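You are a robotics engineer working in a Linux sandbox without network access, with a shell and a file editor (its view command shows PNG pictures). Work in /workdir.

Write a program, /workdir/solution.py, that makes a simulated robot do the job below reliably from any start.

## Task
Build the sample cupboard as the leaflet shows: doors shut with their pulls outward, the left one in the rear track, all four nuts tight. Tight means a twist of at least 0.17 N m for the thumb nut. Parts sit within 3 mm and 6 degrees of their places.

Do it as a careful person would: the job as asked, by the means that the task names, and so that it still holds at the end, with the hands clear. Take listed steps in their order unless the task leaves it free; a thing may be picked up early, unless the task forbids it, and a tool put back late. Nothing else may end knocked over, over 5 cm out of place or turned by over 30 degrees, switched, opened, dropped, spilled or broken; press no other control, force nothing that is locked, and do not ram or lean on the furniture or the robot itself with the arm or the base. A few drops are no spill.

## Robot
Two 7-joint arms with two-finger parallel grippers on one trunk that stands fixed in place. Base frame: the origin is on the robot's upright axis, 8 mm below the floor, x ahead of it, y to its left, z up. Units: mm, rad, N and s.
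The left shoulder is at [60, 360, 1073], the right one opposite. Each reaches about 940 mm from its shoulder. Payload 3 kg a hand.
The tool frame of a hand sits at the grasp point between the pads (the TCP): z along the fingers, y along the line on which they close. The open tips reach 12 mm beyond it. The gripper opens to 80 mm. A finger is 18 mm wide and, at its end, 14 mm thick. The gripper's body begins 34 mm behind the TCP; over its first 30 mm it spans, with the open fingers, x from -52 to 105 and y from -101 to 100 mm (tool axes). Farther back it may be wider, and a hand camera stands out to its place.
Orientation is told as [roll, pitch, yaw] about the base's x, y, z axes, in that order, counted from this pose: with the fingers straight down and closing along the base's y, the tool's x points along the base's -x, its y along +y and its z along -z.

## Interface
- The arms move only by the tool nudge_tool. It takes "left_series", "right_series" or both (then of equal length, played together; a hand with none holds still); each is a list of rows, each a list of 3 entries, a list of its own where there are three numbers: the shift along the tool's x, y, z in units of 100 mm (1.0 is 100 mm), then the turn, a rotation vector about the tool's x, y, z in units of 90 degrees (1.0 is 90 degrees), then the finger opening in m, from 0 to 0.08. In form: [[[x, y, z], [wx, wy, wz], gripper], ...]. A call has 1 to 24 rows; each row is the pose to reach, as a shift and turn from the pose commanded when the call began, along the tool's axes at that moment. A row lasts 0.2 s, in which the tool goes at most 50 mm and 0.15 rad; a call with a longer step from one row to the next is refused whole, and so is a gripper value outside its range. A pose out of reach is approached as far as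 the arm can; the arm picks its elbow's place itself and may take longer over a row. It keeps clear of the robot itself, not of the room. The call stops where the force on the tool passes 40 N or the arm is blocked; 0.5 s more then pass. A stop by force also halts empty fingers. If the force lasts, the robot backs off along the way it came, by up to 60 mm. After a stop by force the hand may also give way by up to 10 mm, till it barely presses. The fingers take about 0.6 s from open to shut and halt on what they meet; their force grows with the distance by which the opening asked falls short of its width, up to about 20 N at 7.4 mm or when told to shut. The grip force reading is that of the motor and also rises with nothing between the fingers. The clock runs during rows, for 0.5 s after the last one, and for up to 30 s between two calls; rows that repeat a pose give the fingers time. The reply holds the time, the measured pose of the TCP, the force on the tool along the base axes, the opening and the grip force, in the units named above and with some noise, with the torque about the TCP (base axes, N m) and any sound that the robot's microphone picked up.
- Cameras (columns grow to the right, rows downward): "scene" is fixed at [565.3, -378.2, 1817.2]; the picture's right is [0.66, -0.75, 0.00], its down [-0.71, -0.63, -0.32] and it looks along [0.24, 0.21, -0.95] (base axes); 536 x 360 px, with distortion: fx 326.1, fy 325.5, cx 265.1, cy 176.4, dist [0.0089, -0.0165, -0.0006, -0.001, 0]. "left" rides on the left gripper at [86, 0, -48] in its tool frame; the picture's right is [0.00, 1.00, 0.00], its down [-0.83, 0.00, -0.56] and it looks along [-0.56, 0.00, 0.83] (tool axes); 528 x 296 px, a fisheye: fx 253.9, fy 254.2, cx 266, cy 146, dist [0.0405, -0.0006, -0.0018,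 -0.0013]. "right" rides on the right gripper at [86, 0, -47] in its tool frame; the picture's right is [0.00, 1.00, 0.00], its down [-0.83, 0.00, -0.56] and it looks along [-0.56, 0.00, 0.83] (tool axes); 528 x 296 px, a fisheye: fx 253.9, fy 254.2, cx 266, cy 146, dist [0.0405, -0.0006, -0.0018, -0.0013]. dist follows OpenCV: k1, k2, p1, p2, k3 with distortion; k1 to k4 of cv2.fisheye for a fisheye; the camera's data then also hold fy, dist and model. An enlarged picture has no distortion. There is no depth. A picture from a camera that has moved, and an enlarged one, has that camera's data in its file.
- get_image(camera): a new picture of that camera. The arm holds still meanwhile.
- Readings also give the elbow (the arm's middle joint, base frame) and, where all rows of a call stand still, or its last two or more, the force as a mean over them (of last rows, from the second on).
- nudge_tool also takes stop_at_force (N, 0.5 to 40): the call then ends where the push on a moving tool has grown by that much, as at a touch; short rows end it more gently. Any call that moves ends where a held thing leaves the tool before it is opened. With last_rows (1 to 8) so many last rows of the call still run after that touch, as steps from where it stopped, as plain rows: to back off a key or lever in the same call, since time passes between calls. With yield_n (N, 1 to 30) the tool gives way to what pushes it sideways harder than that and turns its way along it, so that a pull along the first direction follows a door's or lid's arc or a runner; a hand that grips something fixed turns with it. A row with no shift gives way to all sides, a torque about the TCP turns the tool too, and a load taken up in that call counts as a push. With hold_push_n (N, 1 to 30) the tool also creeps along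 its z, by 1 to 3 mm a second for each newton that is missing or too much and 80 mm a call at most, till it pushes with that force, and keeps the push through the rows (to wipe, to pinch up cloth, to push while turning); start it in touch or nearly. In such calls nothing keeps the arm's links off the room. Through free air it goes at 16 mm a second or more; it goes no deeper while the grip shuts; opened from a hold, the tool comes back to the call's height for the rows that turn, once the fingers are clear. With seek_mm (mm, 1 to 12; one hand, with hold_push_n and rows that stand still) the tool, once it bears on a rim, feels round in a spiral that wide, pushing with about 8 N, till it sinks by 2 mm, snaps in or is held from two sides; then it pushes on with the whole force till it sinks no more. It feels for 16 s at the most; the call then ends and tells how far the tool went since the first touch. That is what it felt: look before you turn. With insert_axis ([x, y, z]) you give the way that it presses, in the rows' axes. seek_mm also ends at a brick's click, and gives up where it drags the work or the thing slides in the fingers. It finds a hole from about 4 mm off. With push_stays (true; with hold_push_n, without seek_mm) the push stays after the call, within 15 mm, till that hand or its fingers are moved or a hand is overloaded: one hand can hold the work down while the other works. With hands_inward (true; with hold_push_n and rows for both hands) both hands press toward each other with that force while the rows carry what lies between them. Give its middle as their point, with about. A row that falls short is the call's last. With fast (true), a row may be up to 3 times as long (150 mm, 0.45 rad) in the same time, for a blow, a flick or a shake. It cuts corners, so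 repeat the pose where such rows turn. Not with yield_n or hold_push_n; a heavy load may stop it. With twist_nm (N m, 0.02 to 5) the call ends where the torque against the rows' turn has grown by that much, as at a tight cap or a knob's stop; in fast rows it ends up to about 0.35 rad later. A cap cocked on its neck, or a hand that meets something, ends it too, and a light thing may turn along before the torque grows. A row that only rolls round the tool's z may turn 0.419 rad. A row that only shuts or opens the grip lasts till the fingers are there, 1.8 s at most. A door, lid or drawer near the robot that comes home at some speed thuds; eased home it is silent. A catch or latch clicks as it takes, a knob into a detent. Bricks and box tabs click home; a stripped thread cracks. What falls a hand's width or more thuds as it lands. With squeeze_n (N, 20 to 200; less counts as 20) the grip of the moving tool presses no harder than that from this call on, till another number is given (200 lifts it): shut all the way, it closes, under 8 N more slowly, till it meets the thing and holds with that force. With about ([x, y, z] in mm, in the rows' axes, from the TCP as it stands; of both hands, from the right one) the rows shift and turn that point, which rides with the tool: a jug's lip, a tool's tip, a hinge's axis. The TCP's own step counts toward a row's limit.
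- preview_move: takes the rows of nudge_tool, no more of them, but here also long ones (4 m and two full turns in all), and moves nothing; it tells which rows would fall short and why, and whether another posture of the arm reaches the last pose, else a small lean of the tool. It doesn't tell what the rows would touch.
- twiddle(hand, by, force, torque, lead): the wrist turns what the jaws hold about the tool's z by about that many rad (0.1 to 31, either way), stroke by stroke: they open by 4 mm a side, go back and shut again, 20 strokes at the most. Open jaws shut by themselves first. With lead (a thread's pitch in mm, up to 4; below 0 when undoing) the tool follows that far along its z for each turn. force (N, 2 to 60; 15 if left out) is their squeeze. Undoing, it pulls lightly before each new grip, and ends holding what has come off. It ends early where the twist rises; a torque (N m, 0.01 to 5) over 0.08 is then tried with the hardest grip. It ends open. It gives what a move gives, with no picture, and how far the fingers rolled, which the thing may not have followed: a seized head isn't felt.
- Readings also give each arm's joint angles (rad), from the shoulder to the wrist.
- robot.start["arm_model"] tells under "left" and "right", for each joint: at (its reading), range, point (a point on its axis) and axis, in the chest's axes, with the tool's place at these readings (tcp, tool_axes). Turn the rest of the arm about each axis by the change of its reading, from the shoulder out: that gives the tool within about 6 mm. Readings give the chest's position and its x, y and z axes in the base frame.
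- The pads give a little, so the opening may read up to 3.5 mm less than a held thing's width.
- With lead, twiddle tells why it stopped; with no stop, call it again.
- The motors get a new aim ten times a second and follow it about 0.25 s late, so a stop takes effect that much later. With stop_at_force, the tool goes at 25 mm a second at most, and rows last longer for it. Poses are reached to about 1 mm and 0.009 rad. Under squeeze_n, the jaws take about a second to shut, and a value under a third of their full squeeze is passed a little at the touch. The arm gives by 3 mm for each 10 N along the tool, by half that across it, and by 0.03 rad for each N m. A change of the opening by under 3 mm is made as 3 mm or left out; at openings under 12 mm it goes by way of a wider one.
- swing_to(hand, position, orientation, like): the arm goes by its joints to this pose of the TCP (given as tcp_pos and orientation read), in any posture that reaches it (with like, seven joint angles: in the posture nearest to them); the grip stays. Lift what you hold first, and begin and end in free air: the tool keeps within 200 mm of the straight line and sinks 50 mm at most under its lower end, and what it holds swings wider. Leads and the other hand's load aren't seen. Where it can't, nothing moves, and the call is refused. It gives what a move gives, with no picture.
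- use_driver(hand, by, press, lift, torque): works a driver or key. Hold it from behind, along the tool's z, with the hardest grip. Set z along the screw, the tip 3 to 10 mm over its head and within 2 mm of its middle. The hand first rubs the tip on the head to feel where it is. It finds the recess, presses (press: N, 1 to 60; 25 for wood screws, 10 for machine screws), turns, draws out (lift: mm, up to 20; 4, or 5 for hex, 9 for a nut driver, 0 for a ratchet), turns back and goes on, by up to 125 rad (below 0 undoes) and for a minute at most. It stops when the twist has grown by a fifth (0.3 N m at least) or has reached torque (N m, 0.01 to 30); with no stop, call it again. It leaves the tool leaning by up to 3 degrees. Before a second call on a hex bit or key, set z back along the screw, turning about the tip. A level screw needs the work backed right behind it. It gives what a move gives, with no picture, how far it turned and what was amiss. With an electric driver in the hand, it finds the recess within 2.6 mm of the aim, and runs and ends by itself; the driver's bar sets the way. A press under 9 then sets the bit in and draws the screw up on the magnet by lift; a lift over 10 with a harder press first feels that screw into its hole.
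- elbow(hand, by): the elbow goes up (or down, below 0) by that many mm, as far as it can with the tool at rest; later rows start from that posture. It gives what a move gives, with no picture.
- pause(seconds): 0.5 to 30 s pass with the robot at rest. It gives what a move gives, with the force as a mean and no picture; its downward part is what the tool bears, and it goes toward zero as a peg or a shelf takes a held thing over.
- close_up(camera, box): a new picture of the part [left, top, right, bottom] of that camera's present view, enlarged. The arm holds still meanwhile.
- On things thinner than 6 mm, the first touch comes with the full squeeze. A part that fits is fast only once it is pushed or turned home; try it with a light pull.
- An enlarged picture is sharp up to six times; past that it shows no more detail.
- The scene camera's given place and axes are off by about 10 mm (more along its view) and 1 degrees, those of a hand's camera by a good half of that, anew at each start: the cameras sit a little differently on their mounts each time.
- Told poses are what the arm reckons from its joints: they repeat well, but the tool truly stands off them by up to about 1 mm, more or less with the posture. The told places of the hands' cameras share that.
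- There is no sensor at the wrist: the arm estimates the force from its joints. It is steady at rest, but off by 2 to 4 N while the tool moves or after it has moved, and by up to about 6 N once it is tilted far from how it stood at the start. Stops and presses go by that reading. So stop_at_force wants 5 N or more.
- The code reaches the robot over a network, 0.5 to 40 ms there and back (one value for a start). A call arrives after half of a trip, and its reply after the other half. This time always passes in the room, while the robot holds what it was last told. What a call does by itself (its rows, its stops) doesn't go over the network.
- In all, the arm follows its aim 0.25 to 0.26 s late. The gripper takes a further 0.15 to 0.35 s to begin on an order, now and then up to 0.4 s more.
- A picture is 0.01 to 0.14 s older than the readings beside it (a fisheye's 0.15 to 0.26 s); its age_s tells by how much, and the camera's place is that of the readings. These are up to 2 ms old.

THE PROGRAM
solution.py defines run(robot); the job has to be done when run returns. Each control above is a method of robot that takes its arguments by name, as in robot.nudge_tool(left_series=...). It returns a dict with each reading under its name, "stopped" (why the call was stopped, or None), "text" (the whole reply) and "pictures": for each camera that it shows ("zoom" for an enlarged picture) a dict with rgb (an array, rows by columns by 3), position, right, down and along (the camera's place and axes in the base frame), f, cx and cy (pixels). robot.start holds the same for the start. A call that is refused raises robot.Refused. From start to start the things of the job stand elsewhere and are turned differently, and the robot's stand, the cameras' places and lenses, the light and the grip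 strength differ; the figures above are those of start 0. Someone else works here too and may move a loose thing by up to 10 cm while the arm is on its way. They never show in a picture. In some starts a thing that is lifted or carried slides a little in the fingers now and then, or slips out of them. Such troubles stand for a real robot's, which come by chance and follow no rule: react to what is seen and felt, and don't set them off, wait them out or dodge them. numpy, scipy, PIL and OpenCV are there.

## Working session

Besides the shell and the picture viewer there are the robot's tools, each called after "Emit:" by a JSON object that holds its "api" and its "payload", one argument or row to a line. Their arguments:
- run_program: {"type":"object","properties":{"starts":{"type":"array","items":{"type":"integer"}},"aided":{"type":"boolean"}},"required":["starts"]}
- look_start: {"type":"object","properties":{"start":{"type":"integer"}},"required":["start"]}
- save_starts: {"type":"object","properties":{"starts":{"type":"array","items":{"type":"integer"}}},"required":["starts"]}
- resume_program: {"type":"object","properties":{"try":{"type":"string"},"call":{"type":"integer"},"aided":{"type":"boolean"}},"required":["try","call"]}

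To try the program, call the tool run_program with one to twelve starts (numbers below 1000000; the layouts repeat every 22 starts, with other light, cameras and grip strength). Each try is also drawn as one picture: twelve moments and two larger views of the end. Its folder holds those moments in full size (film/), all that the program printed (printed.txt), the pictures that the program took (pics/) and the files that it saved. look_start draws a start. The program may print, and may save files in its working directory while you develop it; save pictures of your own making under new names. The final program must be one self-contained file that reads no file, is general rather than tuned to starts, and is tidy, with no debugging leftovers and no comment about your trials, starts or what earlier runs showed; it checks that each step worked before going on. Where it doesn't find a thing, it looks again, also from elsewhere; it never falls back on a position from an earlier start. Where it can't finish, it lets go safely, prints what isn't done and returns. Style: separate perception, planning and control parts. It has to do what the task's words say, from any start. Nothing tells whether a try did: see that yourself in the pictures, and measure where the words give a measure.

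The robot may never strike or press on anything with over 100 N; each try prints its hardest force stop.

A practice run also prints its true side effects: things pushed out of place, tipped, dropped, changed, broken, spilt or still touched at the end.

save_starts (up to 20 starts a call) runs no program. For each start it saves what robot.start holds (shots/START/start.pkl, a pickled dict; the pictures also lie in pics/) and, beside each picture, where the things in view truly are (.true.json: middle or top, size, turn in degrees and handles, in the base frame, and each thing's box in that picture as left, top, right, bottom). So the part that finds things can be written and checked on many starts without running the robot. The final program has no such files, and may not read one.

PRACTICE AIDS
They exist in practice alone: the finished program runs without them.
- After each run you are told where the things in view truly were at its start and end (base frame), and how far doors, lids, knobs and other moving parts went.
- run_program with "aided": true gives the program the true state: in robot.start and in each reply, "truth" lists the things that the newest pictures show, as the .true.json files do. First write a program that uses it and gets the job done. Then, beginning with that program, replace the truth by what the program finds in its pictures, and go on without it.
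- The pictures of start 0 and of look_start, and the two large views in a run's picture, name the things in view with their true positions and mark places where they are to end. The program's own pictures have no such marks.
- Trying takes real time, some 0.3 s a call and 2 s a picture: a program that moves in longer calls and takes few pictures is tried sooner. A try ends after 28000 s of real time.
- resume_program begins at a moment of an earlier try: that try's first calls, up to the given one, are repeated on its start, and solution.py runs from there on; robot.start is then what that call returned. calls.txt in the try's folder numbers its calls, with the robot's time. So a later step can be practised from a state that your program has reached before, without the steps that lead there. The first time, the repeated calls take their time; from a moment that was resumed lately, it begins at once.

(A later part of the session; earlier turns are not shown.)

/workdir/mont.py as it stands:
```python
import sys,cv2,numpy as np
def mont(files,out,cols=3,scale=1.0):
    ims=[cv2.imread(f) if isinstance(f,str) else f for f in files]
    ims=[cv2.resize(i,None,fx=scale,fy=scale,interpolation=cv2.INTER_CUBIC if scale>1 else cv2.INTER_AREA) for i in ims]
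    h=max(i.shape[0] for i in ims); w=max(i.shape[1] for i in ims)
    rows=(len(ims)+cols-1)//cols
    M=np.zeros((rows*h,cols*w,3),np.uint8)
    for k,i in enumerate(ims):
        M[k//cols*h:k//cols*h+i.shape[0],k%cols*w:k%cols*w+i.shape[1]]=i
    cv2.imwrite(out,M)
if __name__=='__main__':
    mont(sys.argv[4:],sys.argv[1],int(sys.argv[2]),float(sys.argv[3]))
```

```bash
cd /workdir && cat src/56_fitter.py src/60_job.py; cat dev/special.py; cat dev/hooks.py; cat build.py
```

```text
# ======================================================================
# Handling the parts
# ======================================================================

TOUCH = 6.0             # the push that counts as a touch
DRAG = 12.0             # the push that a part may need to slide
SEARCH_RADII = (0.8, 1.4, 2.0)      # how far round its aim a part feels for its seat, attempt by attempt
TWISTS = (0.3, 0.3, 0.21)           # asked of a nut for each THREAD of turning; the last is for fingers that slip on it
PITCH = 1.0
NUT_GRIP = 16.0         # the TCP's height over the top at which the pads hold a nut all the way down
STROKE = 2.8            # how far the hand turns one way while it screws


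class Fitter:
    """Takes parts up, sets them down and puts them into their seats."""

    def __init__(self, scout):
        self.scout, self.mover, self.link, self.scene = scout, scout.mover, scout.link, scout.scene

    def grasp(self, transfer):
        arm, part, handling = transfer.arm, transfer.part, HANDLING[transfer.part.shape]
        dbg("take", part.shape.name, arm.side, round(transfer.cost, 2), ps(transfer.pick @ FINGERS_DOWN), round((transfer.grasp @ at(z=PAD_MIDDLE))[2, 3] - handling.levels[0]))  #DBG
        arm.opening = handling.opening
        self.mover.go_over(arm, part.pose @ transfer.pick, LOOKOUT, [raised(transfer.goal @ transfer.grasp, 150)])
        self.scout.measure(part, arm.look(part.corners))
        pick = part.pose @ transfer.pick
        if not (arm.move(raised(pick, 45), 15) and arm.move(pick, 5, stop_at_force=DRAG)):
            raise Trouble(f"the fingers met something over the {part.shape.name}")
        arm.set_fingers(0)
        dbg("  gripped", arm.gap, arm.force)  #DBG
        if not -4 < arm.gap - handling.thickness < 5:
            raise Missing(part, "isn't between the fingers")
        arm.part, arm.hold, arm.origin = part, inverse(transfer.grasp), part.pose

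    def straighten(self, arm, lean):
        """Takes the lean out of a hand that holds a far panel, which draws the rack a little nearer."""
        angle = np.clip(lean, *span(2 * RACK_PLAY / WRIST_TO_TCP))
        if abs(angle) > 0.01:
            goal = arm.aim @ at(z=-WRIST_TO_TCP) @ pose(turn=(angle, 0, 0)) @ at(z=WRIST_TO_TCP)
            goal = raised(goal, (arm.aim - goal)[2, 3])
            self.scene.note(arm.part, placed(arm.part.pose, (goal @ arm.hold)[:3, 3]))
            arm.origin = arm.part.pose
            arm.move(goal, 4, stop_at_force=2 * DRAG)

    def take(self, transfer):
        arm, lift = transfer.arm, HANDLING[transfer.part.shape].lift
        self.grasp(transfer)
        if transfer.part.shape is not SHELF:
            self.straighten(arm, step_between(transfer.pick, transfer.grasp)[3])
        if not arm.move(raised(arm.aim, lift), 5, stop_at_force=2 * DRAG):
            raise Trouble(f"the {arm.part.shape.name} doesn't come free")
        dbg("  lifted", arm.gap, arm.force)  #DBG
        self.mover.rise(arm)

    def let_go(self, arm, part, place):
        """Leaves the part at that pose."""
        arm.part, part.pose = None, place
        arm.set_fingers(HANDLING[part.shape].thickness + 14)
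        self.mover.rise(arm, 30)

    def set_down(self, arm, place):
        """Sets the held part on the table, or back into its slot or on its peg."""
        socket = HANDLING[arm.part.shape].socket
        self.mover.go_over(arm, place @ inverse(arm.hold), socket + SAG)
        if socket:
            self.enter(arm, place, socket, SEARCH_RADII[1])
        self.sink(arm, place, pushes=[DRAG])
        self.let_go(arm, arm.part, place)

    def shift(self, transfer):
        """Takes a part to another spot, where it settles."""
        self.take(transfer)
        self.set_down(transfer.arm, transfer.goal)
        transfer.part.pose = transfer.outcome.pose

    def free(self, arm):
        """Gets a hand empty and clear of all things, from wherever it is."""
        if not arm.part:
            arm.set_fingers(arm.opening or min(WIDE_OPEN, arm.gap + 14))
        self.mover.rise(arm)
        if arm.part:
            self.set_down(arm, arm.origin)

    def draw_base(self, transfer):
        arm, base = transfer.arm, transfer.part
        self.grasp(transfer)
        arm.follow(between(arm.aim, raised(transfer.goal @ transfer.grasp, 1), 5, 0.02), stop_at_force=2 * DRAG)
        self.let_go(arm, base, at(*base.pose[:2, 3], self.scene.table, yaw_of(base.pose)))

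    def present(self, transfer, seat):
        """Brings the held part over its seat and measures it there; gives the pose in which it goes down."""
        def nearest():
            place = self.scene.place_of(seat) @ at(seat.slide)
            if not seat.shape.symmetry:
                return place @ at(yaw=yaw_of(inverse(place) @ arm.part.pose))
            return min((place @ at(yaw=yaw) for yaw in even_turns(seat.shape.symmetry)),
                       key=lambda turned: distance(turned, arm.part.pose)[1])

        arm = transfer.arm
        self.mover.go(arm, *[raised(transfer.goal, seat.hover + extra) @ inverse(arm.hold) for extra in (4, 16)])
        self.scout.sight(arm, seat, [raised(nearest(), height) @ inverse(arm.hold) for height in (0, seat.hover / 2)])
        return nearest()

    def align(self, arm, goal):
        """Brings the held part's foot to a pose, as near as the arm's steps allow; tells whether the way was free."""
        if not arm.move(goal @ inverse(arm.hold), 5, stop_at_force=DRAG):
            return False
        for _ in range(3):
            lag = (arm.exact_tool() - arm.aim)[:2, 3]
            miss = (goal - arm.part.pose)[:2, 3]
            dbg("  align", miss, lag)  #DBG
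            if np.linalg.norm(miss) < 0.55:
                break
            arm.move(at(*(miss + lag.clip(-0.2, 0.2))) @ arm.aim)
        return True

    def enter(self, arm, place, mouth, radius):
        """Feels the part's foot into a close fit that begins mouth mm over its place; tells whether it went in."""
        angles = np.pi / 4 * np.array([0, 4, 2, 6, 1, 5, 3, 7])
        for shift in [(0, 0), *radius * np.c_[np.sin(angles), np.cos(angles)]]:
            if not self.align(arm, raised(place @ at(*shift), mouth + 3)):
                return False
            start = arm.aim
            arm.move(raised(start, -9), 1.0, stop_at_force=TOUCH)
            dbg("  enter", np.round(shift, 1), round((arm.part.pose - place)[2, 3] - mouth, 1), arm.force)  #DBG
            if (arm.part.pose - place)[2, 3] < mouth - 2.5:
                return True
            arm.move(start, 3)
        return False

    def sink(self, arm, place, drop=0.0, pushes=(DRAG, 2 * DRAG)):
        """Lowers the part till it stands, or is drop mm over its place; tells whether it got there."""
        def height():
            return (arm.part.pose - place)[2, 3] - drop

        for push in pushes:
            arm.move(raised(arm.aim, (0 if drop else 2.5) - height()), 4, stop_at_force=push)
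            if not drop:
                arm.move(raised(arm.aim, -4.5), 1.0, stop_at_force=push / 2)
            dbg("  sunk", round(height(), 1), arm.force, arm.moment)  #DBG
            if height() < 2:
                return True
        return False

    def lower(self, arm, seat, place, radius):
        """Takes the held part down into its seat; tells whether it got there."""
        part = arm.part
        if part.shape is POST and not self.enter(arm, place, ROD_TIP - FLOOR, 2 * radius):
            return False
        arm.move(placed(place, np.r_[place[:2, 3], part.pose[2, 3]]) @ inverse(arm.hold), 5)
        if not (self.enter(arm, place, seat.depth, radius) and self.sink(arm, place, seat.drop)):
            return False
        if seat.slide:
            arm.move(raised(arm.aim, 2.5))
            arm.move(at(*(place @ at(-seat.slide) - part.pose)[:2, 3]) @ arm.aim, 1.0, stop_at_force=TOUCH)
        return True

    def insert(self, transfer, seat):
        """Takes a part to its seat. One that slips out over it may well have fallen into place."""
        arm, part, place = transfer.arm, transfer.part, transfer.goal @ at(seat.slide, 0, -seat.drop)
        self.take(transfer)
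        try:
            for radius in SEARCH_RADII:
                place = self.present(transfer, seat)
                if self.lower(arm, seat, place, radius):
                    break
                dbg("TROUBLE lower")  #DBG
                self.mover.rise(arm)
            else:
                raise Trouble(f"the {seat.name} doesn't go in")
        except Slipped:
            if np.linalg.norm((part.pose - place)[:2, 3]) > 15:
                raise
        self.scene.fit(seat, part)
        self.let_go(arm, part, place @ at(-seat.slide))

    def reach_nut(self, arm, nut):
        """Brings the open fingers round a nut on its rod, at the start of a stroke; gives the stroke's poses."""
        arm.opening = HANDLING[NUT].opening
        space, grips = self.mover.space(arm, ()), [nut.pose @ at(0, 0, NUT_GRIP, yaw) @ FINGERS_DOWN for yaw in even_turns(12)]
        grip = min(grips, key=lambda frame: space.strain(frame, 1.0) + distance(frame, arm.aim)[1])
        stroke = space.stroke(grip, STROKE)
        self.mover.go_over(arm, stroke[0], 30, stroke[::4])
        if not arm.move(stroke[0], 5, stop_at_force=DRAG):
            raise Trouble("the fingers met something over a nut")
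        return stroke[:arm.set_elbow(stroke[1:]) + 1]

    def screw(self, arm, start, room, twist):
        """Turns a nut through one stroke, slowly once it resists; tells whether it then held against the twist twice."""
        arm.set_fingers(0)
        if abs(arm.gap - HANDLING[NUT].thickness) > 4:
            raise Trouble("a nut isn't between the fingers")
        step, turned, holds = STROKE_STEP, 0.0, 0
        while holds < 2:
            angles = np.arange(turned + step, room, step)
            if arm.follow([start @ at(z=PITCH * angle / (2 * np.pi), yaw=angle) for angle in angles], twist_nm=twist):
                return False
            before, turned = turned, yaw_of(inverse(start) @ arm.aim)
            dbg("  twist", twist, round(turned, 2), nut_truth(arm))  #DBG
            step, holds = STROKE_STEP / 4, holds + 1 if turned - before < 0.08 else 0
        return True

    def tighten(self, arm, nut):
        """Screws a nut down its rod till it is tight."""
        start, *stroke = self.reach_nut(arm, nut)
        room = STROKE_STEP * (len(stroke) + 0.5)
        for twist in np.repeat(TWISTS, round(0.7 * THREAD / PITCH * 2 * np.pi / max(room, 1.0))):
            if self.screw(arm, start, room, float(twist)):
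                return self.let_go(arm, nut, nut.pose)
            arm.wind_back(start, HANDLING[NUT].thickness + 10)
        raise Trouble("a nut doesn't get tight")


# ======================================================================
# The job
# ======================================================================

ATTEMPTS = 8


class Job:
    """Builds the cupboard in the leaflet's order."""

    def __init__(self, link, scene):
        self.scene, self.arms = scene, link.arms
        self.mover = Mover(link, scene)
        self.scout = Scout(self.mover)
        self.fitter = Fitter(self.scout)
        self.workplace = None   # where the base stood when room was made round it
        self.worker = None      # the arm that has fitted the last part
        self.entered = []       # the seats in which a part has been seen
        self.done = []          # the seats that are filled and checked

    def put_aside(self, part, seats, workplace):
        """Stands a part where it is out of the way and can be taken in its turn; tells whether that could be done."""
        for _ in range(4 if part.shape in (NUT, SHELF) else 0):
            transfer = plan_parking(self.arms, part, seats, workplace, self.scene)
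            if not transfer:
                break
            dbg("aside", ps(part.pose), ps(transfer.goal))  #DBG
            self.fitter.shift(transfer)
            if not is_fallen(part):
                return True
        return False

    def make_room(self):
        """Draws the bare base to where both arms reach it, and moves the parts that it would shut in."""
        scene, movable = self.scene, self.scene.spare(NUT)
        workplace = plan_workplace(self.arms, scene, movable)
        while nut := next((nut for nut in movable if is_in_the_way(nut, scene.base, workplace)
                           or not can_wait(self.arms, nut, NUT_SEATS, workplace, scene)), None):
            movable.remove(nut)
            if not self.put_aside(nut, NUT_SEATS, workplace):
                workplace = plan_workplace(self.arms, scene, movable)
        dbg("workplace", ps(scene.base.pose), ps(workplace))  #DBG
        transfer = plan_dragging(self.arms, scene, workplace)
        if transfer and distance(scene.base.pose, workplace)[0] > 10:
            self.scout.check_places(transfer.arm, scene.spare(NUT))
            self.fitter.draw_base(transfer)
        for seats in ([SHELF_SEAT], NUT_SEATS):
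            for part in scene.spare(seats[0].shape):
                if not can_wait(self.arms, part, seats, scene.base.pose, scene):
                    self.put_aside(part, seats, scene.base.pose)
        self.workplace = scene.base.pose

    def plan(self, seats, parts):
        """The seat that is hardest to fill, and the transfer to it; if need be, a part is set nearer first."""
        scene = self.scene
        for part in [None, *parts]:
            if part is None or self.put_aside(part, seats, scene.base.pose):
                plans = plan_fittings(self.arms, seats, parts, scene.base.pose, scene.obstacles)
                if any(plans.values()):
                    return max((plan for plan in plans.items() if plan[1]), key=lambda plan: plan[1].cost)
        raise Trouble(f"no arm can bring the {seats[0].name} to its place")

    def fill(self, seats):
        """Puts a part into one of the seats; one that is astray in the cupboard goes first."""
        parts = self.scene.spare(seats[0].shape)
        seat, transfer = self.plan(seats, list(filter(self.scene.is_over_base, parts)) or parts)
        dbg("==", seat.name)  #DBG
        if seat.shape is TOP and not self.scene.is_over_base(transfer.part):
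            self.scout.check_facing(transfer.arm, transfer.part)
            seat, transfer = self.plan(seats, parts)
        self.worker = transfer.arm
        self.fitter.insert(transfer, seat)

    def check(self, seat):
        """Looks whether the part that was put into a seat sits right; if not, it counts as loose again."""
        part = self.scene.fitted[seat]
        play = THREAD + 1 if part.shape is NUT else 0.0
        found = self.scout.inspect(self.worker, part, play)
        if found is None:
            self.scene.unfit(seat, part.pose)
            raise Missing(part, "isn't in the cupboard")
        if not is_in_place(part, found, play):
            self.scene.unfit(seat, found)
            raise Trouble(f"the {seat.name} doesn't sit right")
        self.entered.append(seat)

    def finish(self, seat):
        """Checks the part that was put into a seat, and tightens it if it is a nut."""
        arm, part = self.worker, self.scene.fitted[seat]
        if seat not in self.entered:
            self.check(seat)
        if part.shape is NUT:
            self.fitter.tighten(arm, part)
            if not is_in_place(part, self.scout.inspect(arm, part)):
                raise Trouble(f"the {seat.name} isn't down on the top")
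        self.done.append(seat)

    def advance(self, seats):
        """Gets one more of a step's seats done, going on from where an earlier attempt ended."""
        scene = self.scene
        if not scene.fitted and (self.workplace is None or distance(self.workplace, scene.base.pose)[0] > 20):
            self.make_room()
        if len(scene.fitted) == len(self.done):
            self.fill(seats)
        self.finish(*without(scene.fitted, *self.done))

    def persist(self, seats):
        """Advances; after trouble it gets the hands clear, looks for what is missing and tries again."""
        trouble = None
        for _ in range(ATTEMPTS):
            try:
                for arm in self.arms if trouble else ():
                    self.fitter.free(arm)
                if isinstance(trouble, Missing):
                    self.scout.search(trouble.part)
                return self.advance(seats)
            except Trouble as latest:
                dbg("TROUBLE", latest, where(latest))  #DBG
                trouble = latest
        raise trouble

    def build(self):
        for step in STEPS:
            while seats := without(step, *self.done):
                keep("job", job=self)  #DBG
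                self.persist(seats)

    def withdraw(self):
        """Puts back what is held and takes the arms away."""
        for action, arm in itertools.product((self.fitter.free, self.mover.park), self.arms):
            with suppress(Trouble):
                action(arm)


def run(robot):
    link, job = Link(robot), None
    try:
        scene, looks = first_look(link)
        job = Job(link, scene)
        job.scout.survey(looks)
        job.build()
        print("The cupboard is built.")
    except Trouble as trouble:
        left = [seat.name for step in STEPS for seat in step if not job or seat not in job.done]
        print(f"Stopped, as {trouble}. Not done: {', '.join(left)}.")
    if job:
        job.withdraw()
def nuts_true(job):
    r=job.mover.link.call('get_image',camera='scene')
    return [(t['centre'],t['tilt']) for t in r['truth'] if t['name']=='thumb nut']
def special(job):
    sc=job.scene; rng=np.random.default_rng(1)
    job.advance=lambda seats: job.make_room()
    job.persist(NUT_SEATS); dbg('RESULT room',[ps(n.pose) for n in sc.spare(NUT)],nuts_true(job))
    for k in range(7):
        nut=max(sc.spare(NUT),key=lambda n: min(sc.edge_gap(n),150)+rng.uniform(0,30))
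        t=plan_parking(job.arms,nut,NUT_SEATS,sc.base.pose,sc); arm=t.arm
        try:
            job.fitter.take(t)
            tilt=rng.choice([0.0,0.5,0.9])
            job.mover.try_to_go(arm,raised(arm.aim,rng.uniform(30,120))@pose(turn=(0,tilt,0)))
            arm.part=None; arm.set_fingers(40); nut.pose=placed(arm.origin,np.r_[arm.tool[:2,3],sc.table])
        except Slipped: pass
        dbg('RESULT dropped',ps(arm.tool),nuts_true(job)); first=[1]
        def adv(seats):
            if first: first.pop(); raise Missing(nut)
            if is_fallen(nut) or not can_wait(job.arms,nut,NUT_SEATS,sc.base.pose,sc): dbg('RESULT aside',job.put_aside(nut,NUT_SEATS,sc.base.pose))
        job.advance=adv
        job.persist(NUT_SEATS); dbg('RESULT end',ps(nut.pose),nuts_true(job))
# dev only
import sys, os, time, pickle, traceback
sys.path.insert(0, '/workdir/dev'); sys.path.insert(0, '/workdir')
from log import Logged, load
from mont import mont
cv2.setNumThreads(1)
np.set_printoptions(precision=2, suppress=True, linewidth=200)
K6 = np.array([1, 1, 1, 1e3, 1e3, 1e3])
DEV = dict(robot=None, log=None, shots=0)
def ps(T): return '(%.1f %.1f %.1f|%.3f %.3f y%.2f)' % (*T[:3, 3], *(T[:2, 2]), np.degrees(yaw_of(T)))
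def dbg(*a):
    r = DEV['robot']
    if r is None:
        if DEV.get('loud'): print(*a)
        return
    print('[%d %.0fs c%.0f]' % (r.n, r.clock, time.process_time()), *a, file=DEV['log'], flush=True)
def registry():
    g = globals(); reg = {}
    for k, v in list(g.items()):
        if isinstance(v, Shape) and k.isupper(): reg['shape:' + v.name] = v
    for step in STEPS:
        for seat in step: reg['seat:' + seat.name] = seat
    return reg
def _view_state(v):
    d = {k: x for k, x in v.__dict__.items() if k not in ('edges', 'edge_distances', 'image')}
    return d
def _view_set(v, d):
    v.__dict__.update(d); v.image = cv2.GaussianBlur(np.float32(cv2.imread(d['file'])[:, :, ::-1]), (0, 0), 0.6)
_view_init = View.__init__
def _view_new(v, picture, *a, **k):
    _view_init(v, picture, *a, **k); v.file = picture.get('file')
View.__init__, View.__getstate__, View.__setstate__ = _view_new, _view_state, _view_set
def save(name, obj):
    ids = {id(v): k for k, v in registry().items()}; g = globals()
    class P(pickle.Pickler):
        def persistent_id(s, o):
            if isinstance(o, Logged): return 'robot'
            if isinstance(o, type) and g.get(o.__name__) is o and o.__module__ == Shape.__module__: return 'class:' + o.__name__
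            return ids.get(id(o))
    with open(name, 'wb') as f: P(f).dump(obj)
def restore(name):
    reg = registry(); g = globals()
    class U(pickle.Unpickler):
        def persistent_load(s, k): return DEV['robot'] if k == 'robot' else g[k[6:]] if k.startswith('class:') else reg[k]
    with open(name, 'rb') as f: return U(f).load()
def keep(tag, **things):
    if DEV['robot'] is not None: save('%s_%04d.pkl' % (tag, DEV['robot'].n), things)
def draw(view, bodies, others=(), k=1):
    im = cv2.resize(np.clip(view.image, 0, 255).astype(np.uint8)[:, :, ::-1], None, fx=k, fy=k, interpolation=cv2.INTER_CUBIC).copy()
    for b in bodies:
        o = Outline(b, view, [c for c in [*bodies, *others] if c is not b])
        if not len(o): continue
        o.find_edges(4); s = o.matches(np.zeros(len(o)), 0.9)[1]
        for p, q in zip(o.pixels, s):
            x, y = np.round((p + .5) * k - .5).astype(int); im[y:y + 2, x:x + 2] = (0, 255, 0) if q > 0.4 else (0, 0, 255)
    return im
NAMES = {'cupboard base': BASE, 'corner post': POST, 'back panel': BACK, 'side panel': SIDE, 'sliding door': DOOR, 'divider panel': DIVIDER, 'lipped shelf': SHELF, 'cupboard top': TOP, 'thumb nut': NUT}
def check(bodies, truth):
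    return [int(min([np.linalg.norm(b.middle - t['centre']) for b in bodies if b.shape is NAMES[t['name']]], default=999) + .5) for t in truth if t['name'] in NAMES]
_run = run
def run(robot):
    DEV['robot'] = Logged(robot); DEV['log'] = open('dbg.txt', 'w')
    try:
        if RESUME: DEV['robot'].n = int(RESUME[-8:-4]); resume(restore(RESUME))
        else: _run(DEV['robot'])
    except Exception:
        dbg(traceback.format_exc()); print(traceback.format_exc()[-100:])
    dbg('end')
def extra(r): return {k: v for k, v in r.items() if k not in ('text', 'pictures', 'truth', 'stopped', 'clock') and not k.startswith(('left_', 'right_', 'chest'))}
def resume(D):
    job = D['job']
    for arm in job.arms: arm.read(DEV['robot'].start)
    mend(job)
    if os.path.exists('/workdir/dev/special.py'): exec(open('/workdir/dev/special.py').read(), globals()); return special(job)
    job.build(); job.withdraw()
def blockers(arm, tool, gap, obstacles, margin, load=None):
    P = Posture(arm, tool)
    if P.spare < 0: return ['posture %.0f b%.2f r%.2f' % (P.stretch, P.bend, P.spare_roll)]
    return ['%s/%s %.0f' % (b.shape.name, o.shape.name, c) for b in P.bodies(gap) + ([Body(load.shape, tool @ load.pose)] if load else []) for o in obstacles for c in [clearance([b], [o])] if c < margin]
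def why(arms, part, place, obstacles, square=False, n=6):
    others = without(obstacles, part); out = []; o = HANDLING[part.shape].opening
    for T in Site(arms, part.shape, others).all_transfers(square):
        for yaw in even_turns(part.shape.symmetry or 2):
            a, b = blockers(T.arm, part.pose @ T.grasp, o, others, 2), blockers(T.arm, place @ at(yaw=yaw) @ T.grasp, o, others, 1)
            out.append((-min([9] + [-50 if x.startswith('posture') else float(x.split()[-1]) for x in a + b]), '%s %.2f %s pick %s put %s' % (T.arm.side, T.cost, ps(T.grasp @ FINGERS_DOWN), a[:3], b[:3])))
    print(len(out), 'options'); [print('  ', o[1]) for o in sorted(out)[:n]]
def where(e): return '>'.join(f.name for f in traceback.extract_tb(e.__traceback__)[1:])
def mend(job):
    if not hasattr(job, 'entered'): job.entered = []
    if not hasattr(job, 'done'):
        job.done = list(job.scene.fitted); job.workplace = job.worker = None
    for a in job.arms:
        if not hasattr(a, 'chain'):
            class R: start = pickle.load(open('/workdir/shots/0/start.pkl', 'rb'))
            b = Link(R).arms[SIDES.index(a.side)]; a.chain, a.roll_range, a.homes, a.wall = b.chain, b.roll_range, b.homes, job.scene.corner
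            if not hasattr(a, 'joints'):
                a.joints = b.joints
                for f in between(b.tool, a.aim, 20, 0.07): a.joints = a.chain.reach(a.joints, f)[0]
def nut_truth(arm): return [(t['centre'][2], t['yaw']) for t in getattr(DEV['robot'], 'truth', None) or [] if t['name'] == 'thumb nut' and np.hypot(*(np.array(t['centre']) - arm.tool[:3, 3])[:2]) < 25]
"""python3 build.py [final | resume PKL]"""
import sys,glob,os
text=''.join(open(f).read() for f in sorted(glob.glob('/workdir/src/*.py')))
if sys.argv[1:2]==['final']:
    text=''.join(l for l in text.splitlines(True) if not l.rstrip().endswith('#DBG'))
else:
    text+='\n\nRESUME=%r\n'%(os.path.abspath(sys.argv[2]) if sys.argv[1:2]==['resume'] else None)+open('/workdir/dev/hooks.py').read()
compile(text,'solution.py','exec'); open('/workdir/solution.py','w').write(text); print(len(text.splitlines()),'lines')
```

```bash
cd /workdir && cat src/30_search.py; cat dev/top.py; cat dev/all.sh; cat dev/d
```

```text
# ======================================================================
# Perception: finding things on the table
# ======================================================================

CELL = 3.0
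CHART_CORNER = np.array([240.0, -900.0])
CHART_SIZE = np.array([330, 600])
ON_TABLE = (4, 4, 0.2, 0.001, 0.001, 0.03)      # sigma of a thing that a chart has shown
SEEN = 0.5                                      # the least score of a thing that is there
NUT_SEEN = 0.6                                  # the same for a nut, whose outline is short
WARMTH = np.array([1.0, 0.0, -0.7])             # weighs red, green and blue
DULL = 0.55                                     # a nut has less than this share of its ground's warmth


class Chart:
    """The edges of several views, laid on level planes above the table."""

    def __init__(self, views, table):
        self.views, self.table = views, table
        self.layer = cache(self._layer)

    def edges(self, height):
        """The edge points and their normals, were they all at this height."""
        points, normals = [], []
        for view in self.views:
            pixels, angles = view.edges
            here = view.on_plane(pixels, self.table + height)
            ahead = view.on_plane(pixels + np.c_[-np.sin(angles), np.cos(angles)], self.table + height)
            inside = ((here > CHART_CORNER) & (here < CHART_CORNER + CELL * (CHART_SIZE - 1))).all(1)
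            points.append(here[inside])
            normals.append(unit((ahead - here)[inside, ::-1] * (1, -1)))
        return np.concatenate(points), np.concatenate(normals)

    def _layer(self, height):
        """For each direction and cell, how much nearer an edge is than usual thereabouts."""
        points, normals = self.edges(height)
        cells = np.round((points - CHART_CORNER) / CELL).astype(int)
        distances = np.float32(distance_maps(cells, np.arctan2(normals[:, 1], normals[:, 0]), CHART_SIZE))
        return np.int16([near - 0.7 * cv2.blur(near, (15, 15)) for near in 100 / (1 + (distances / 1.3) ** 2)])

    def _peaks(self, rates, yaws, count):
        """The places of the best cells, some way apart."""
        places = []
        for _ in range(count):
            y, x = np.unravel_index(rates.argmax(), rates.shape)
            places.append(at(*(CHART_CORNER + CELL * np.array([x, y])), self.table, yaws[y, x]))
            cv2.circle(rates, (int(x), int(y)), 5, 0, -1)
        return places

    def search(self, group, count):
        """The likeliest places of a group of bodies, where its level edges show both lengthwise and across."""
        points, normals = level_edges(group)
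        kinds = np.abs(normals).argmax(1)
        pad = int(np.linalg.norm(points[:, :2], axis=1).max() / CELL) + 2
        layers = {z: np.pad(self.layer(z), ((0, 0), (pad, pad), (pad, pad))) for z in set(points[:, 2])}
        width, length = CHART_SIZE
        best, yaws = np.zeros((length, width), np.int16), np.zeros((length, width))
        for yaw in even_turns(int(2 * np.pi * pad / 2.5) + 1):
            shifts = np.round(apply(at(yaw=yaw), points)[:, :2] / CELL).astype(int) + pad
            totals = np.zeros((2, length, width), np.int16)
            for kind, (x, y), k, z in zip(kinds, shifts, direction_of(apply(at(yaw=yaw), normals)), points[:, 2]):
                totals[kind] += layers[z][k, y:y + length, x:x + width]
            total = totals[0] + totals[1] + np.minimum(*totals)
            yaws[total > best] = yaw
            best = np.maximum(best, total)
        return self._peaks(best, yaws, count)

    def dull_spots(self, count):
        """The likeliest places of a nut: spots of its size that lack the warm colour round them."""
        x, y = CHART_CORNER[:, None, None] + CELL * np.array(np.meshgrid(*map(np.arange, CHART_SIZE)))
        best = np.zeros(x.shape)
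        for view in self.views:
            pixels, depth = view.project(np.dstack([x, y, np.full(x.shape, self.table + 10)]))
            warmth = np.uint8((view.sample(pixels) @ WARMTH).clip(0, 255))
            dull = np.float32(warmth < DULL * cv2.medianBlur(warmth, 21))
            spots = cv2.GaussianBlur(dull, (0, 0), 2.5) - cv2.GaussianBlur(dull, (0, 0), 6)
            best = np.maximum(best, spots * view.holds(pixels, depth))
        return self._peaks(best, 0 * best, count)

    def lines(self, angle, inside):
        """Offsets along a direction, and how long a stretch of edge crosses it at each."""
        points, normals = inside
        ahead, aside = np.array([np.cos(angle), np.sin(angle)]), np.array([-np.sin(angle), np.cos(angle)])
        points = points[np.abs(normals @ aside) < 0.15]
        offsets = np.arange(-1300.0, 1300.0, CELL)
        filled = np.histogram2d(points @ ahead, points @ aside, (offsets, offsets[::3]))[0] > 0
        return offsets[1:-1], 3 * CELL * (filled[1:] | filled[:-1]).sum(1)

    def table_corner(self, corners):
        """The table's front left corner, x pointing to its back; corners are those of things on it."""
        points, normals = self.edges(0)

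        def fronts(angle):
            offsets, lengths = self.lines(angle, (points, normals))
            room = apply(at(yaw=-angle), corners)[:, 0].min() - offsets
            return offsets, lengths * ((room > 0) & (room < 200))

        angle = max(np.arange(-0.5, 0.5, 0.004), key=lambda angle: fronts(angle)[1].max())
        offsets, lengths = fronts(angle)
        nearest, leftmost = apply(at(yaw=-angle), corners)[:, 0].min(), apply(at(yaw=-angle), corners)[:, 1].max()
        front = max(offsets[lengths > max(400, 0.7 * lengths.max())], default=nearest)
        behind = points @ (np.cos(angle), np.sin(angle)) > front
        offsets, lengths = self.lines(angle + np.pi / 2, (points[behind], normals[behind]))
        lengths = lengths * ((offsets > leftmost + 50) & (offsets < leftmost + 300))
        left = min(offsets[lengths > max(180, 0.7 * lengths.max())], default=leftmost + 100)
        return at(yaw=angle) @ at(front, left, self.table)


def level_edges(group):
    """Points on the group's level edges that show from above, as many lengthwise as across, with their normals."""
    points = np.concatenate([apply(body.pose, body.shape.edges[0]) for body in group])
    tangents = np.concatenate([body.shape.edges[1] @ body.pose[:3, :3].T for body in group])
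    keep = (np.abs(tangents[:, 2]) < 0.05) & (points[:, 2] > 0.5)
    for body in group:
        into = inverse(body.pose)
        keep &= ~body.shape.hides(apply(into, points + UP), apply(into, 1e6 * UP), 0.1)
    points, tangents = points[keep], tangents[keep]
    points[:, 2] = 2 * np.round(points[:, 2] / 2)
    kinds, random = np.abs(tangents).argmax(1), np.random.default_rng(0)
    chosen = np.concatenate([random.permutation(np.flatnonzero(kinds == kind))[:70] for kind in (0, 1)])
    return points[chosen], np.cross(tangents[chosen], UP)


def best_views(body, views, count=2):
    """The views that show most of a body."""
    probes = apply(body.pose, (body.shape.corners + body.shape.middle) / 2)
    worth = {view: view.sees(probes).mean() ** 2 * view.focal / np.linalg.norm(view.pose[:3, 3] - body.middle)
             for view in views}
    return [view for view in sorted(views, key=worth.get, reverse=True)[:count] if worth[view] > 0]


def plainness(shelf, view, others):
    """From 0 to 1: how well the shelf's face shows as one colour that stands out from the ground all round it."""
    face = list(itertools.product((-120, -108, -60, 0, 60, 108, 120), (-20, 0, 20), [9]))
    ground = [*itertools.product((-137, 137), range(-36, 37, 9), [4]), *itertools.product(range(-120, 121, 30), (-47, 47), [4])]
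    face, ground = (view.colours(apply(shelf.pose, points), [shelf, *others]) for points in (face, ground))
    if min(len(face), len(ground)) < 6:
        return 0.0
    face, ground = (np.linalg.norm(colours - np.median(face, axis=0), axis=1) for colours in (face, ground))
    return float(np.mean(ground[:, None] > 1.5 * face))


def dullness(nut, view, others):
    """From 0 to 1: how well a nut's knob shows duller than the ground all round it."""
    def warmth(frame, *rings):
        points = np.concatenate([apply(frame @ at(yaw=yaw), rings) for yaw in even_turns(16)])
        return view.colours(points, [nut, *others]) @ WARMTH

    knob, ground = warmth(nut.pose, (7.5, 0, 17), (12.7, 0, 10), (10, 0, 3.9)), warmth(footing(nut.pose), (20, 0, 0))
    return float(np.mean(np.median(knob) < DULL * ground)) if min(len(knob), len(ground)) >= 5 else 0.0


def confirm(shape, frames, views, sigma=ON_TABLE, others=(), rest=at()):
    """Measures a shape that rests so near each of some poses; the best fit comes first."""
    fits = []
    for frame in frames:
        body = Body(shape, frame @ rest)
        chosen = best_views(body, views)
        fit = locate(body, chosen, sigma, others, frame)
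        if shape is SHELF:      # it has few edges to go by
            fit.score *= max((plainness(Body(shape, fit.pose), view, others) for view in chosen), default=0.0)
        fits.append(fit)
    return sorted(fits, key=lambda fit: -fit.score)


def fit_nut(place, views, others):
    """Measures a nut with its footing near a place, whichever way it rests."""
    def resting(rest, turns):
        sigma = (3, 3, 0.7, 1e-3, 1e-3, 0.25 if turns > 1 else 1e-3)
        return confirm(NUT, [place @ at(yaw=yaw) for yaw in even_turns(turns)], views, sigma, others, rest)[0]

    standing = resting(NUT_RESTS[0], 1)
    if standing.score > NUT_SEEN + 0.15:
        return standing
    fallen = max(resting(NUT_RESTS[1], 8), resting(NUT_RESTS[2], 1), key=lambda fit: fit.score)
    dbg("  rests", ps(place), round(standing.score, 2), round(fallen.score, 2), round(tilt_of(fallen.pose), 1))  #DBG
    return fallen if fallen.score > standing.score + 0.1 else standing


def facing_evidence(body, views, others=()):
    """Above zero where the body's front is as supposed, below zero where it is turned round."""
    evidence = 0.0
    for sign, frame in ((1, body.pose), (-1, body.pose @ HALF_TURN)):
        for view in views:
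            outline = Outline(Body(TELLTALES[body.shape], frame), view, without(others, body))
            if len(outline):
                outline.find_edges(4)
                into = inverse(frame)
                open_ = ~body.shape.hides(apply(into, outline.points), apply(into, view.pose[:3, 3]), -0.1)
                found = outline.matches(np.zeros(len(outline)), 0.9)[1]
                evidence += sign * ((found - 0.35) * outline.count ** -0.5)[open_].sum()
    return evidence


def find_base(views, table):
    """The base, in views of a camera that isn't calibrated yet, over a table of about that height."""
    places = [place for level in (table - 20, table, table + 20)
              for place in Chart(views, level).search([Body(BASE, at())], 2)]
    fit = confirm(BASE, places + [place @ HALF_TURN for place in places], views, (6, 6, 8, 0.012, 0.012, 0.03))[0]
    return Body(BASE, upright(fit.pose)) if fit.score > SEEN else None


def find_group(chart, group, others, least=SEEN - 0.1):
    """The bodies of a group that comes together, or None where they aren't seen well enough."""
    best, found = least, None
    candidates = ([Body(body.shape, place @ body.pose) for body in group] for place in chart.search(group, 30))
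    for bodies in itertools.islice((bodies for bodies in candidates if clearance(bodies, others) > -8), 3 + 5 // len(group)):
        fits = [confirm(body.shape, [body.pose], chart.views, ON_TABLE, without([*bodies, *others], body))[0]
                for body in bodies]
        shift = at(*np.median([(fit.pose - body.pose)[:3, 3] for fit, body in zip(fits, bodies)], axis=0))
        for fit, body in zip(fits, bodies):
            body.pose = fit.pose if distance(fit.pose, shift @ body.pose)[0] < 8 else shift @ body.pose
        scores = [fit.score for fit in fits]
        dbg("  candidate", bodies[0].shape.name, ps(bodies[0].pose), round((np.mean(scores) + min(scores)) / 2, 2))  #DBG
        if (np.mean(scores) + min(scores)) / 2 > best:
            best, found = (np.mean(scores) + min(scores)) / 2, bodies
    return found


def find_leaflet(views, shelf, corner, others):
    """The leaflet, which leans behind the shelf."""
    behind = placed(corner @ at(yaw=-np.pi / 2), shelf.pose[:3, 3]) @ at(y=100)
    fits = [locate(Body(LEAFLET, foot @ LEANING_LEAFLET.pose), views, (45, 30, 1, 0.003, 0.001, 0.07), others, foot)
            for foot in (behind @ at(x=x) for x in (-120, 0, 120))]
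    fit = max(fits, key=lambda fit: fit.score)
    return Body(LEAFLET, fit.pose) if fit.score > SEEN else None


def find_nuts(chart, count, others, within):
    """Up to so many nuts at places that pass the test within, apart from the other bodies."""
    places = (place for place in chart.dull_spots(150)
              if within(place[:3, 3]) and clearance([Body(NUT, place)], others) > -7
              and any(view.sees(place[None, :3, 3] + 10 * UP, others)[0] for view in chart.views))
    fits = [fit_nut(place, chart.views, others) for place in itertools.islice(places, count and 2 * count + 1)]
    nuts = []
    for fit in fits:
        nut = Body(NUT, fit.pose)
        fit.score *= max((dullness(nut, view, others) for view in best_views(nut, chart.views)), default=0.0)
    for fit in sorted(fits, key=lambda fit: -fit.score):
        dbg("  candidate", "thumb nut", ps(fit.pose), round(fit.score, 2))  #DBG
        if fit.score > NUT_SEEN and clearance([Body(NUT, fit.pose)], [*others, *nuts]) > -3:
            nuts.append(Body(NUT, fit.pose))
    return nuts[:count]


def find_stray_nut(scene, views, others):
    """A list with a nut that lies on the table or on a plate; an empty one if none is seen."""
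    for floor in [scene.room[0], *(thing for thing in others if thing.shape in (TOP, BASE, SHELF, RACK))]:
        level = max(scene.table, apply(floor.pose, floor.shape.blocks[0, 1])[2])
        if nuts := find_nuts(Chart(views, level), 1, others, floor.spans):
            return nuts
    return []


def take_stock(scene, tiles, far_views):
    """Adds to the scene what it lacks and the views show; tells whether the kit is complete then."""
    chart = Chart(tiles, scene.table)
    for group in KIT:
        if not any(thing.shape is group[0].shape for thing in scene.things):
            for body in find_group(chart, group, scene.things) or ():
                (scene.fixtures if body.shape in (RACK, STAND) else scene.loose).append(body)
                if body.shape is TOP:
                    scene.fixtures.append(Body(BEARER, raised(body.pose, -BEARER.height)))
    corner = chart.table_corner(np.concatenate([thing.corners for thing in scene.things]))
    if scene.spare(SHELF) and not any(thing.shape is LEAFLET for thing in scene.fixtures):
        scene.fixtures += filter(None, [find_leaflet(far_views, scene.spare(SHELF)[0], corner, scene.things)])
    scene.loose += find_nuts(chart, len(NUT_SEATS) - len(scene.spare(NUT)), scene.things,
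                             lambda point: np.linalg.norm(point - scene.base.middle) < 500)
    corner = chart.table_corner(np.concatenate([thing.corners for thing in scene.things]))
    scene.room = [Body(TABLE, corner), Body(WALL, corner)]
    return len(scene.loose) == sum(map(len, STEPS))


def find_again(scene, body, views):
    """Looks in the views for a body that has been moved, with its group; tells whether it was found."""
    chart, group = Chart(views, scene.table), scene.group_of(body)
    others = without(scene.things, *group)
    if body.shape is NUT:
        found = find_stray_nut(scene, views, others)
    else:
        foot = inverse(at(*group[0].pose[:2, 3], scene.table, yaw_of(group[0].pose)))
        found = find_group(chart, [Body(member.shape, foot @ member.pose) for member in group], others, SEEN)
    if found:
        dbg("  found", body.shape.name, ps(group[0].pose), ps(found[0].pose))  #DBG
        scene.note(group[0], found[0].pose)
    return bool(found)


# ======================================================================
# Perception: measuring parts against the cupboard
# ======================================================================


def track_cupboard(scene, landmark, views):
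    """Measures where the cupboard stands, by one of its parts; tells whether that was seen."""
    fit = relocate(landmark, views, (1.5, 1.5, 0.5, 0.001, 0.001, 0.008), scene.things)
    dbg("  tracked", round(fit.score, 2), step_between(landmark.pose, fit.pose) * K6)  #DBG
    if fit.score > SEEN - 0.1:
        scene.note(scene.base, upright(fit.pose @ inverse(landmark.pose) @ scene.base.pose))
    return fit.score > SEEN - 0.1


def measure_held(scene, part, tool, posts, views, offsets):
    """Measures a held part, the cupboard and some of its posts in the same views."""
    base = scene.base
    if not track_cupboard(scene, base, views):
        raise Missing(base)
    fit = relocate(part, views, (2, 1.0, 2.5, 0.012, 0.04, 0.012), scene.things, tool)
    if fit.score < SEEN - 0.1:
        raise Trouble(f"the {part.shape.name} isn't seen in the hand")
    part.pose, before = fit.pose, base.pose
    freedom = {base: (1, 1, 1, 0.001, 0.001, 0.005), part: (1.5, 1.5, 1.5, 0.01, 0.01, 0.02),
               **{post: (0.5, 0.5, 0.3, 0.003, 0.003, 0.05) for post in posts},
               **{offset: (0.4, 0.4, 0.4, 0.0015, 0.0015, 0.0015) for offset in offsets}}
    score = (  #DBG
    adjust([(body, views) for body in (base, part, *posts)], freedom, scene.things)
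    )  #DBG
    for body in without(scene.fitted.values(), *posts):
        body.pose = base.pose @ inverse(before) @ body.pose
    dbg("  adjusted", round(fit.score, 2), round(score, 2), step_between(before, base.pose) * K6)  #DBG


def measure_fitted(scene, part, views):
    """The pose of a part that was let go in the cupboard; None if it isn't seen."""
    track_cupboard(scene, scene.fitted[TOP_SEAT] if part.shape is NUT else scene.base, views)
    for view in views:
        view.offset = Offset(view.offset.pose)
        adjust([(body, [view]) for body in without(scene.cupboard, part)],
               {view.offset: (1, 1, 1, 0.002, 0.002, 0.002)}, scene.things)
    fit = relocate(part, views, (1.5, 1.5, 2, 0.015, 0.012, 0.02), scene.things)
    dbg("  inspected", round(fit.score, 2), step_between(part.pose, fit.pose) * K6)  #DBG
    return fit.pose if fit.score > SEEN - 0.05 and (part.pose - fit.pose)[2, 3] < 5 else None


def topview(sc, extra=(), name='/tmp/m.png', k=0.8):
    im=np.full((int(560*k),int(1400*k),3),255,np.uint8)
    P=lambda p: np.int32(np.c_[(750-p[:,1])*k,(1000-p[:,0])*k])
    for b,c in [(b,(0,0,0)) for b in sc.obstacles]+[(b,(0,0,255)) for b in extra]:
        for lo,hi in b.shape.solids:
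            cv2.polylines(im,[cv2.convexHull(P(apply(b.pose,list(itertools.product(*zip(lo,hi))))))],True,c,1)
    name and cv2.imwrite(name,im); return im
cd /workdir; timeout 1500 python3 dev/rehearse.py $(seq 110 120) > /tmp/r1 2>&1 & timeout 1500 python3 dev/rehearse.py $(seq 121 131) > /tmp/r2 2>&1; wait
cat /tmp/r1 /tmp/r2 | sed -E 's/[a-z]+:[lr]0\.[0-7] //g; s/thum:/n/g; s/corn:/p/g; s/\.[0-9]( |\()/ /g'; python3 mont.py /tmp/a.png 4 0.85 /tmp/map1*.png
#!/bin/bash
# dev/d RUN [grep -E pattern]
grep '^\[' /workdir/runs/$1/dbg.txt | grep -E "${2:-.}" | sed -E 's/ +/ /g; s/ [0-9]+s c[0-9]+\]//; s/^\[//; s/\[ /[/g; s/ \]/]/g' | cut -c1-${W:-170}
```

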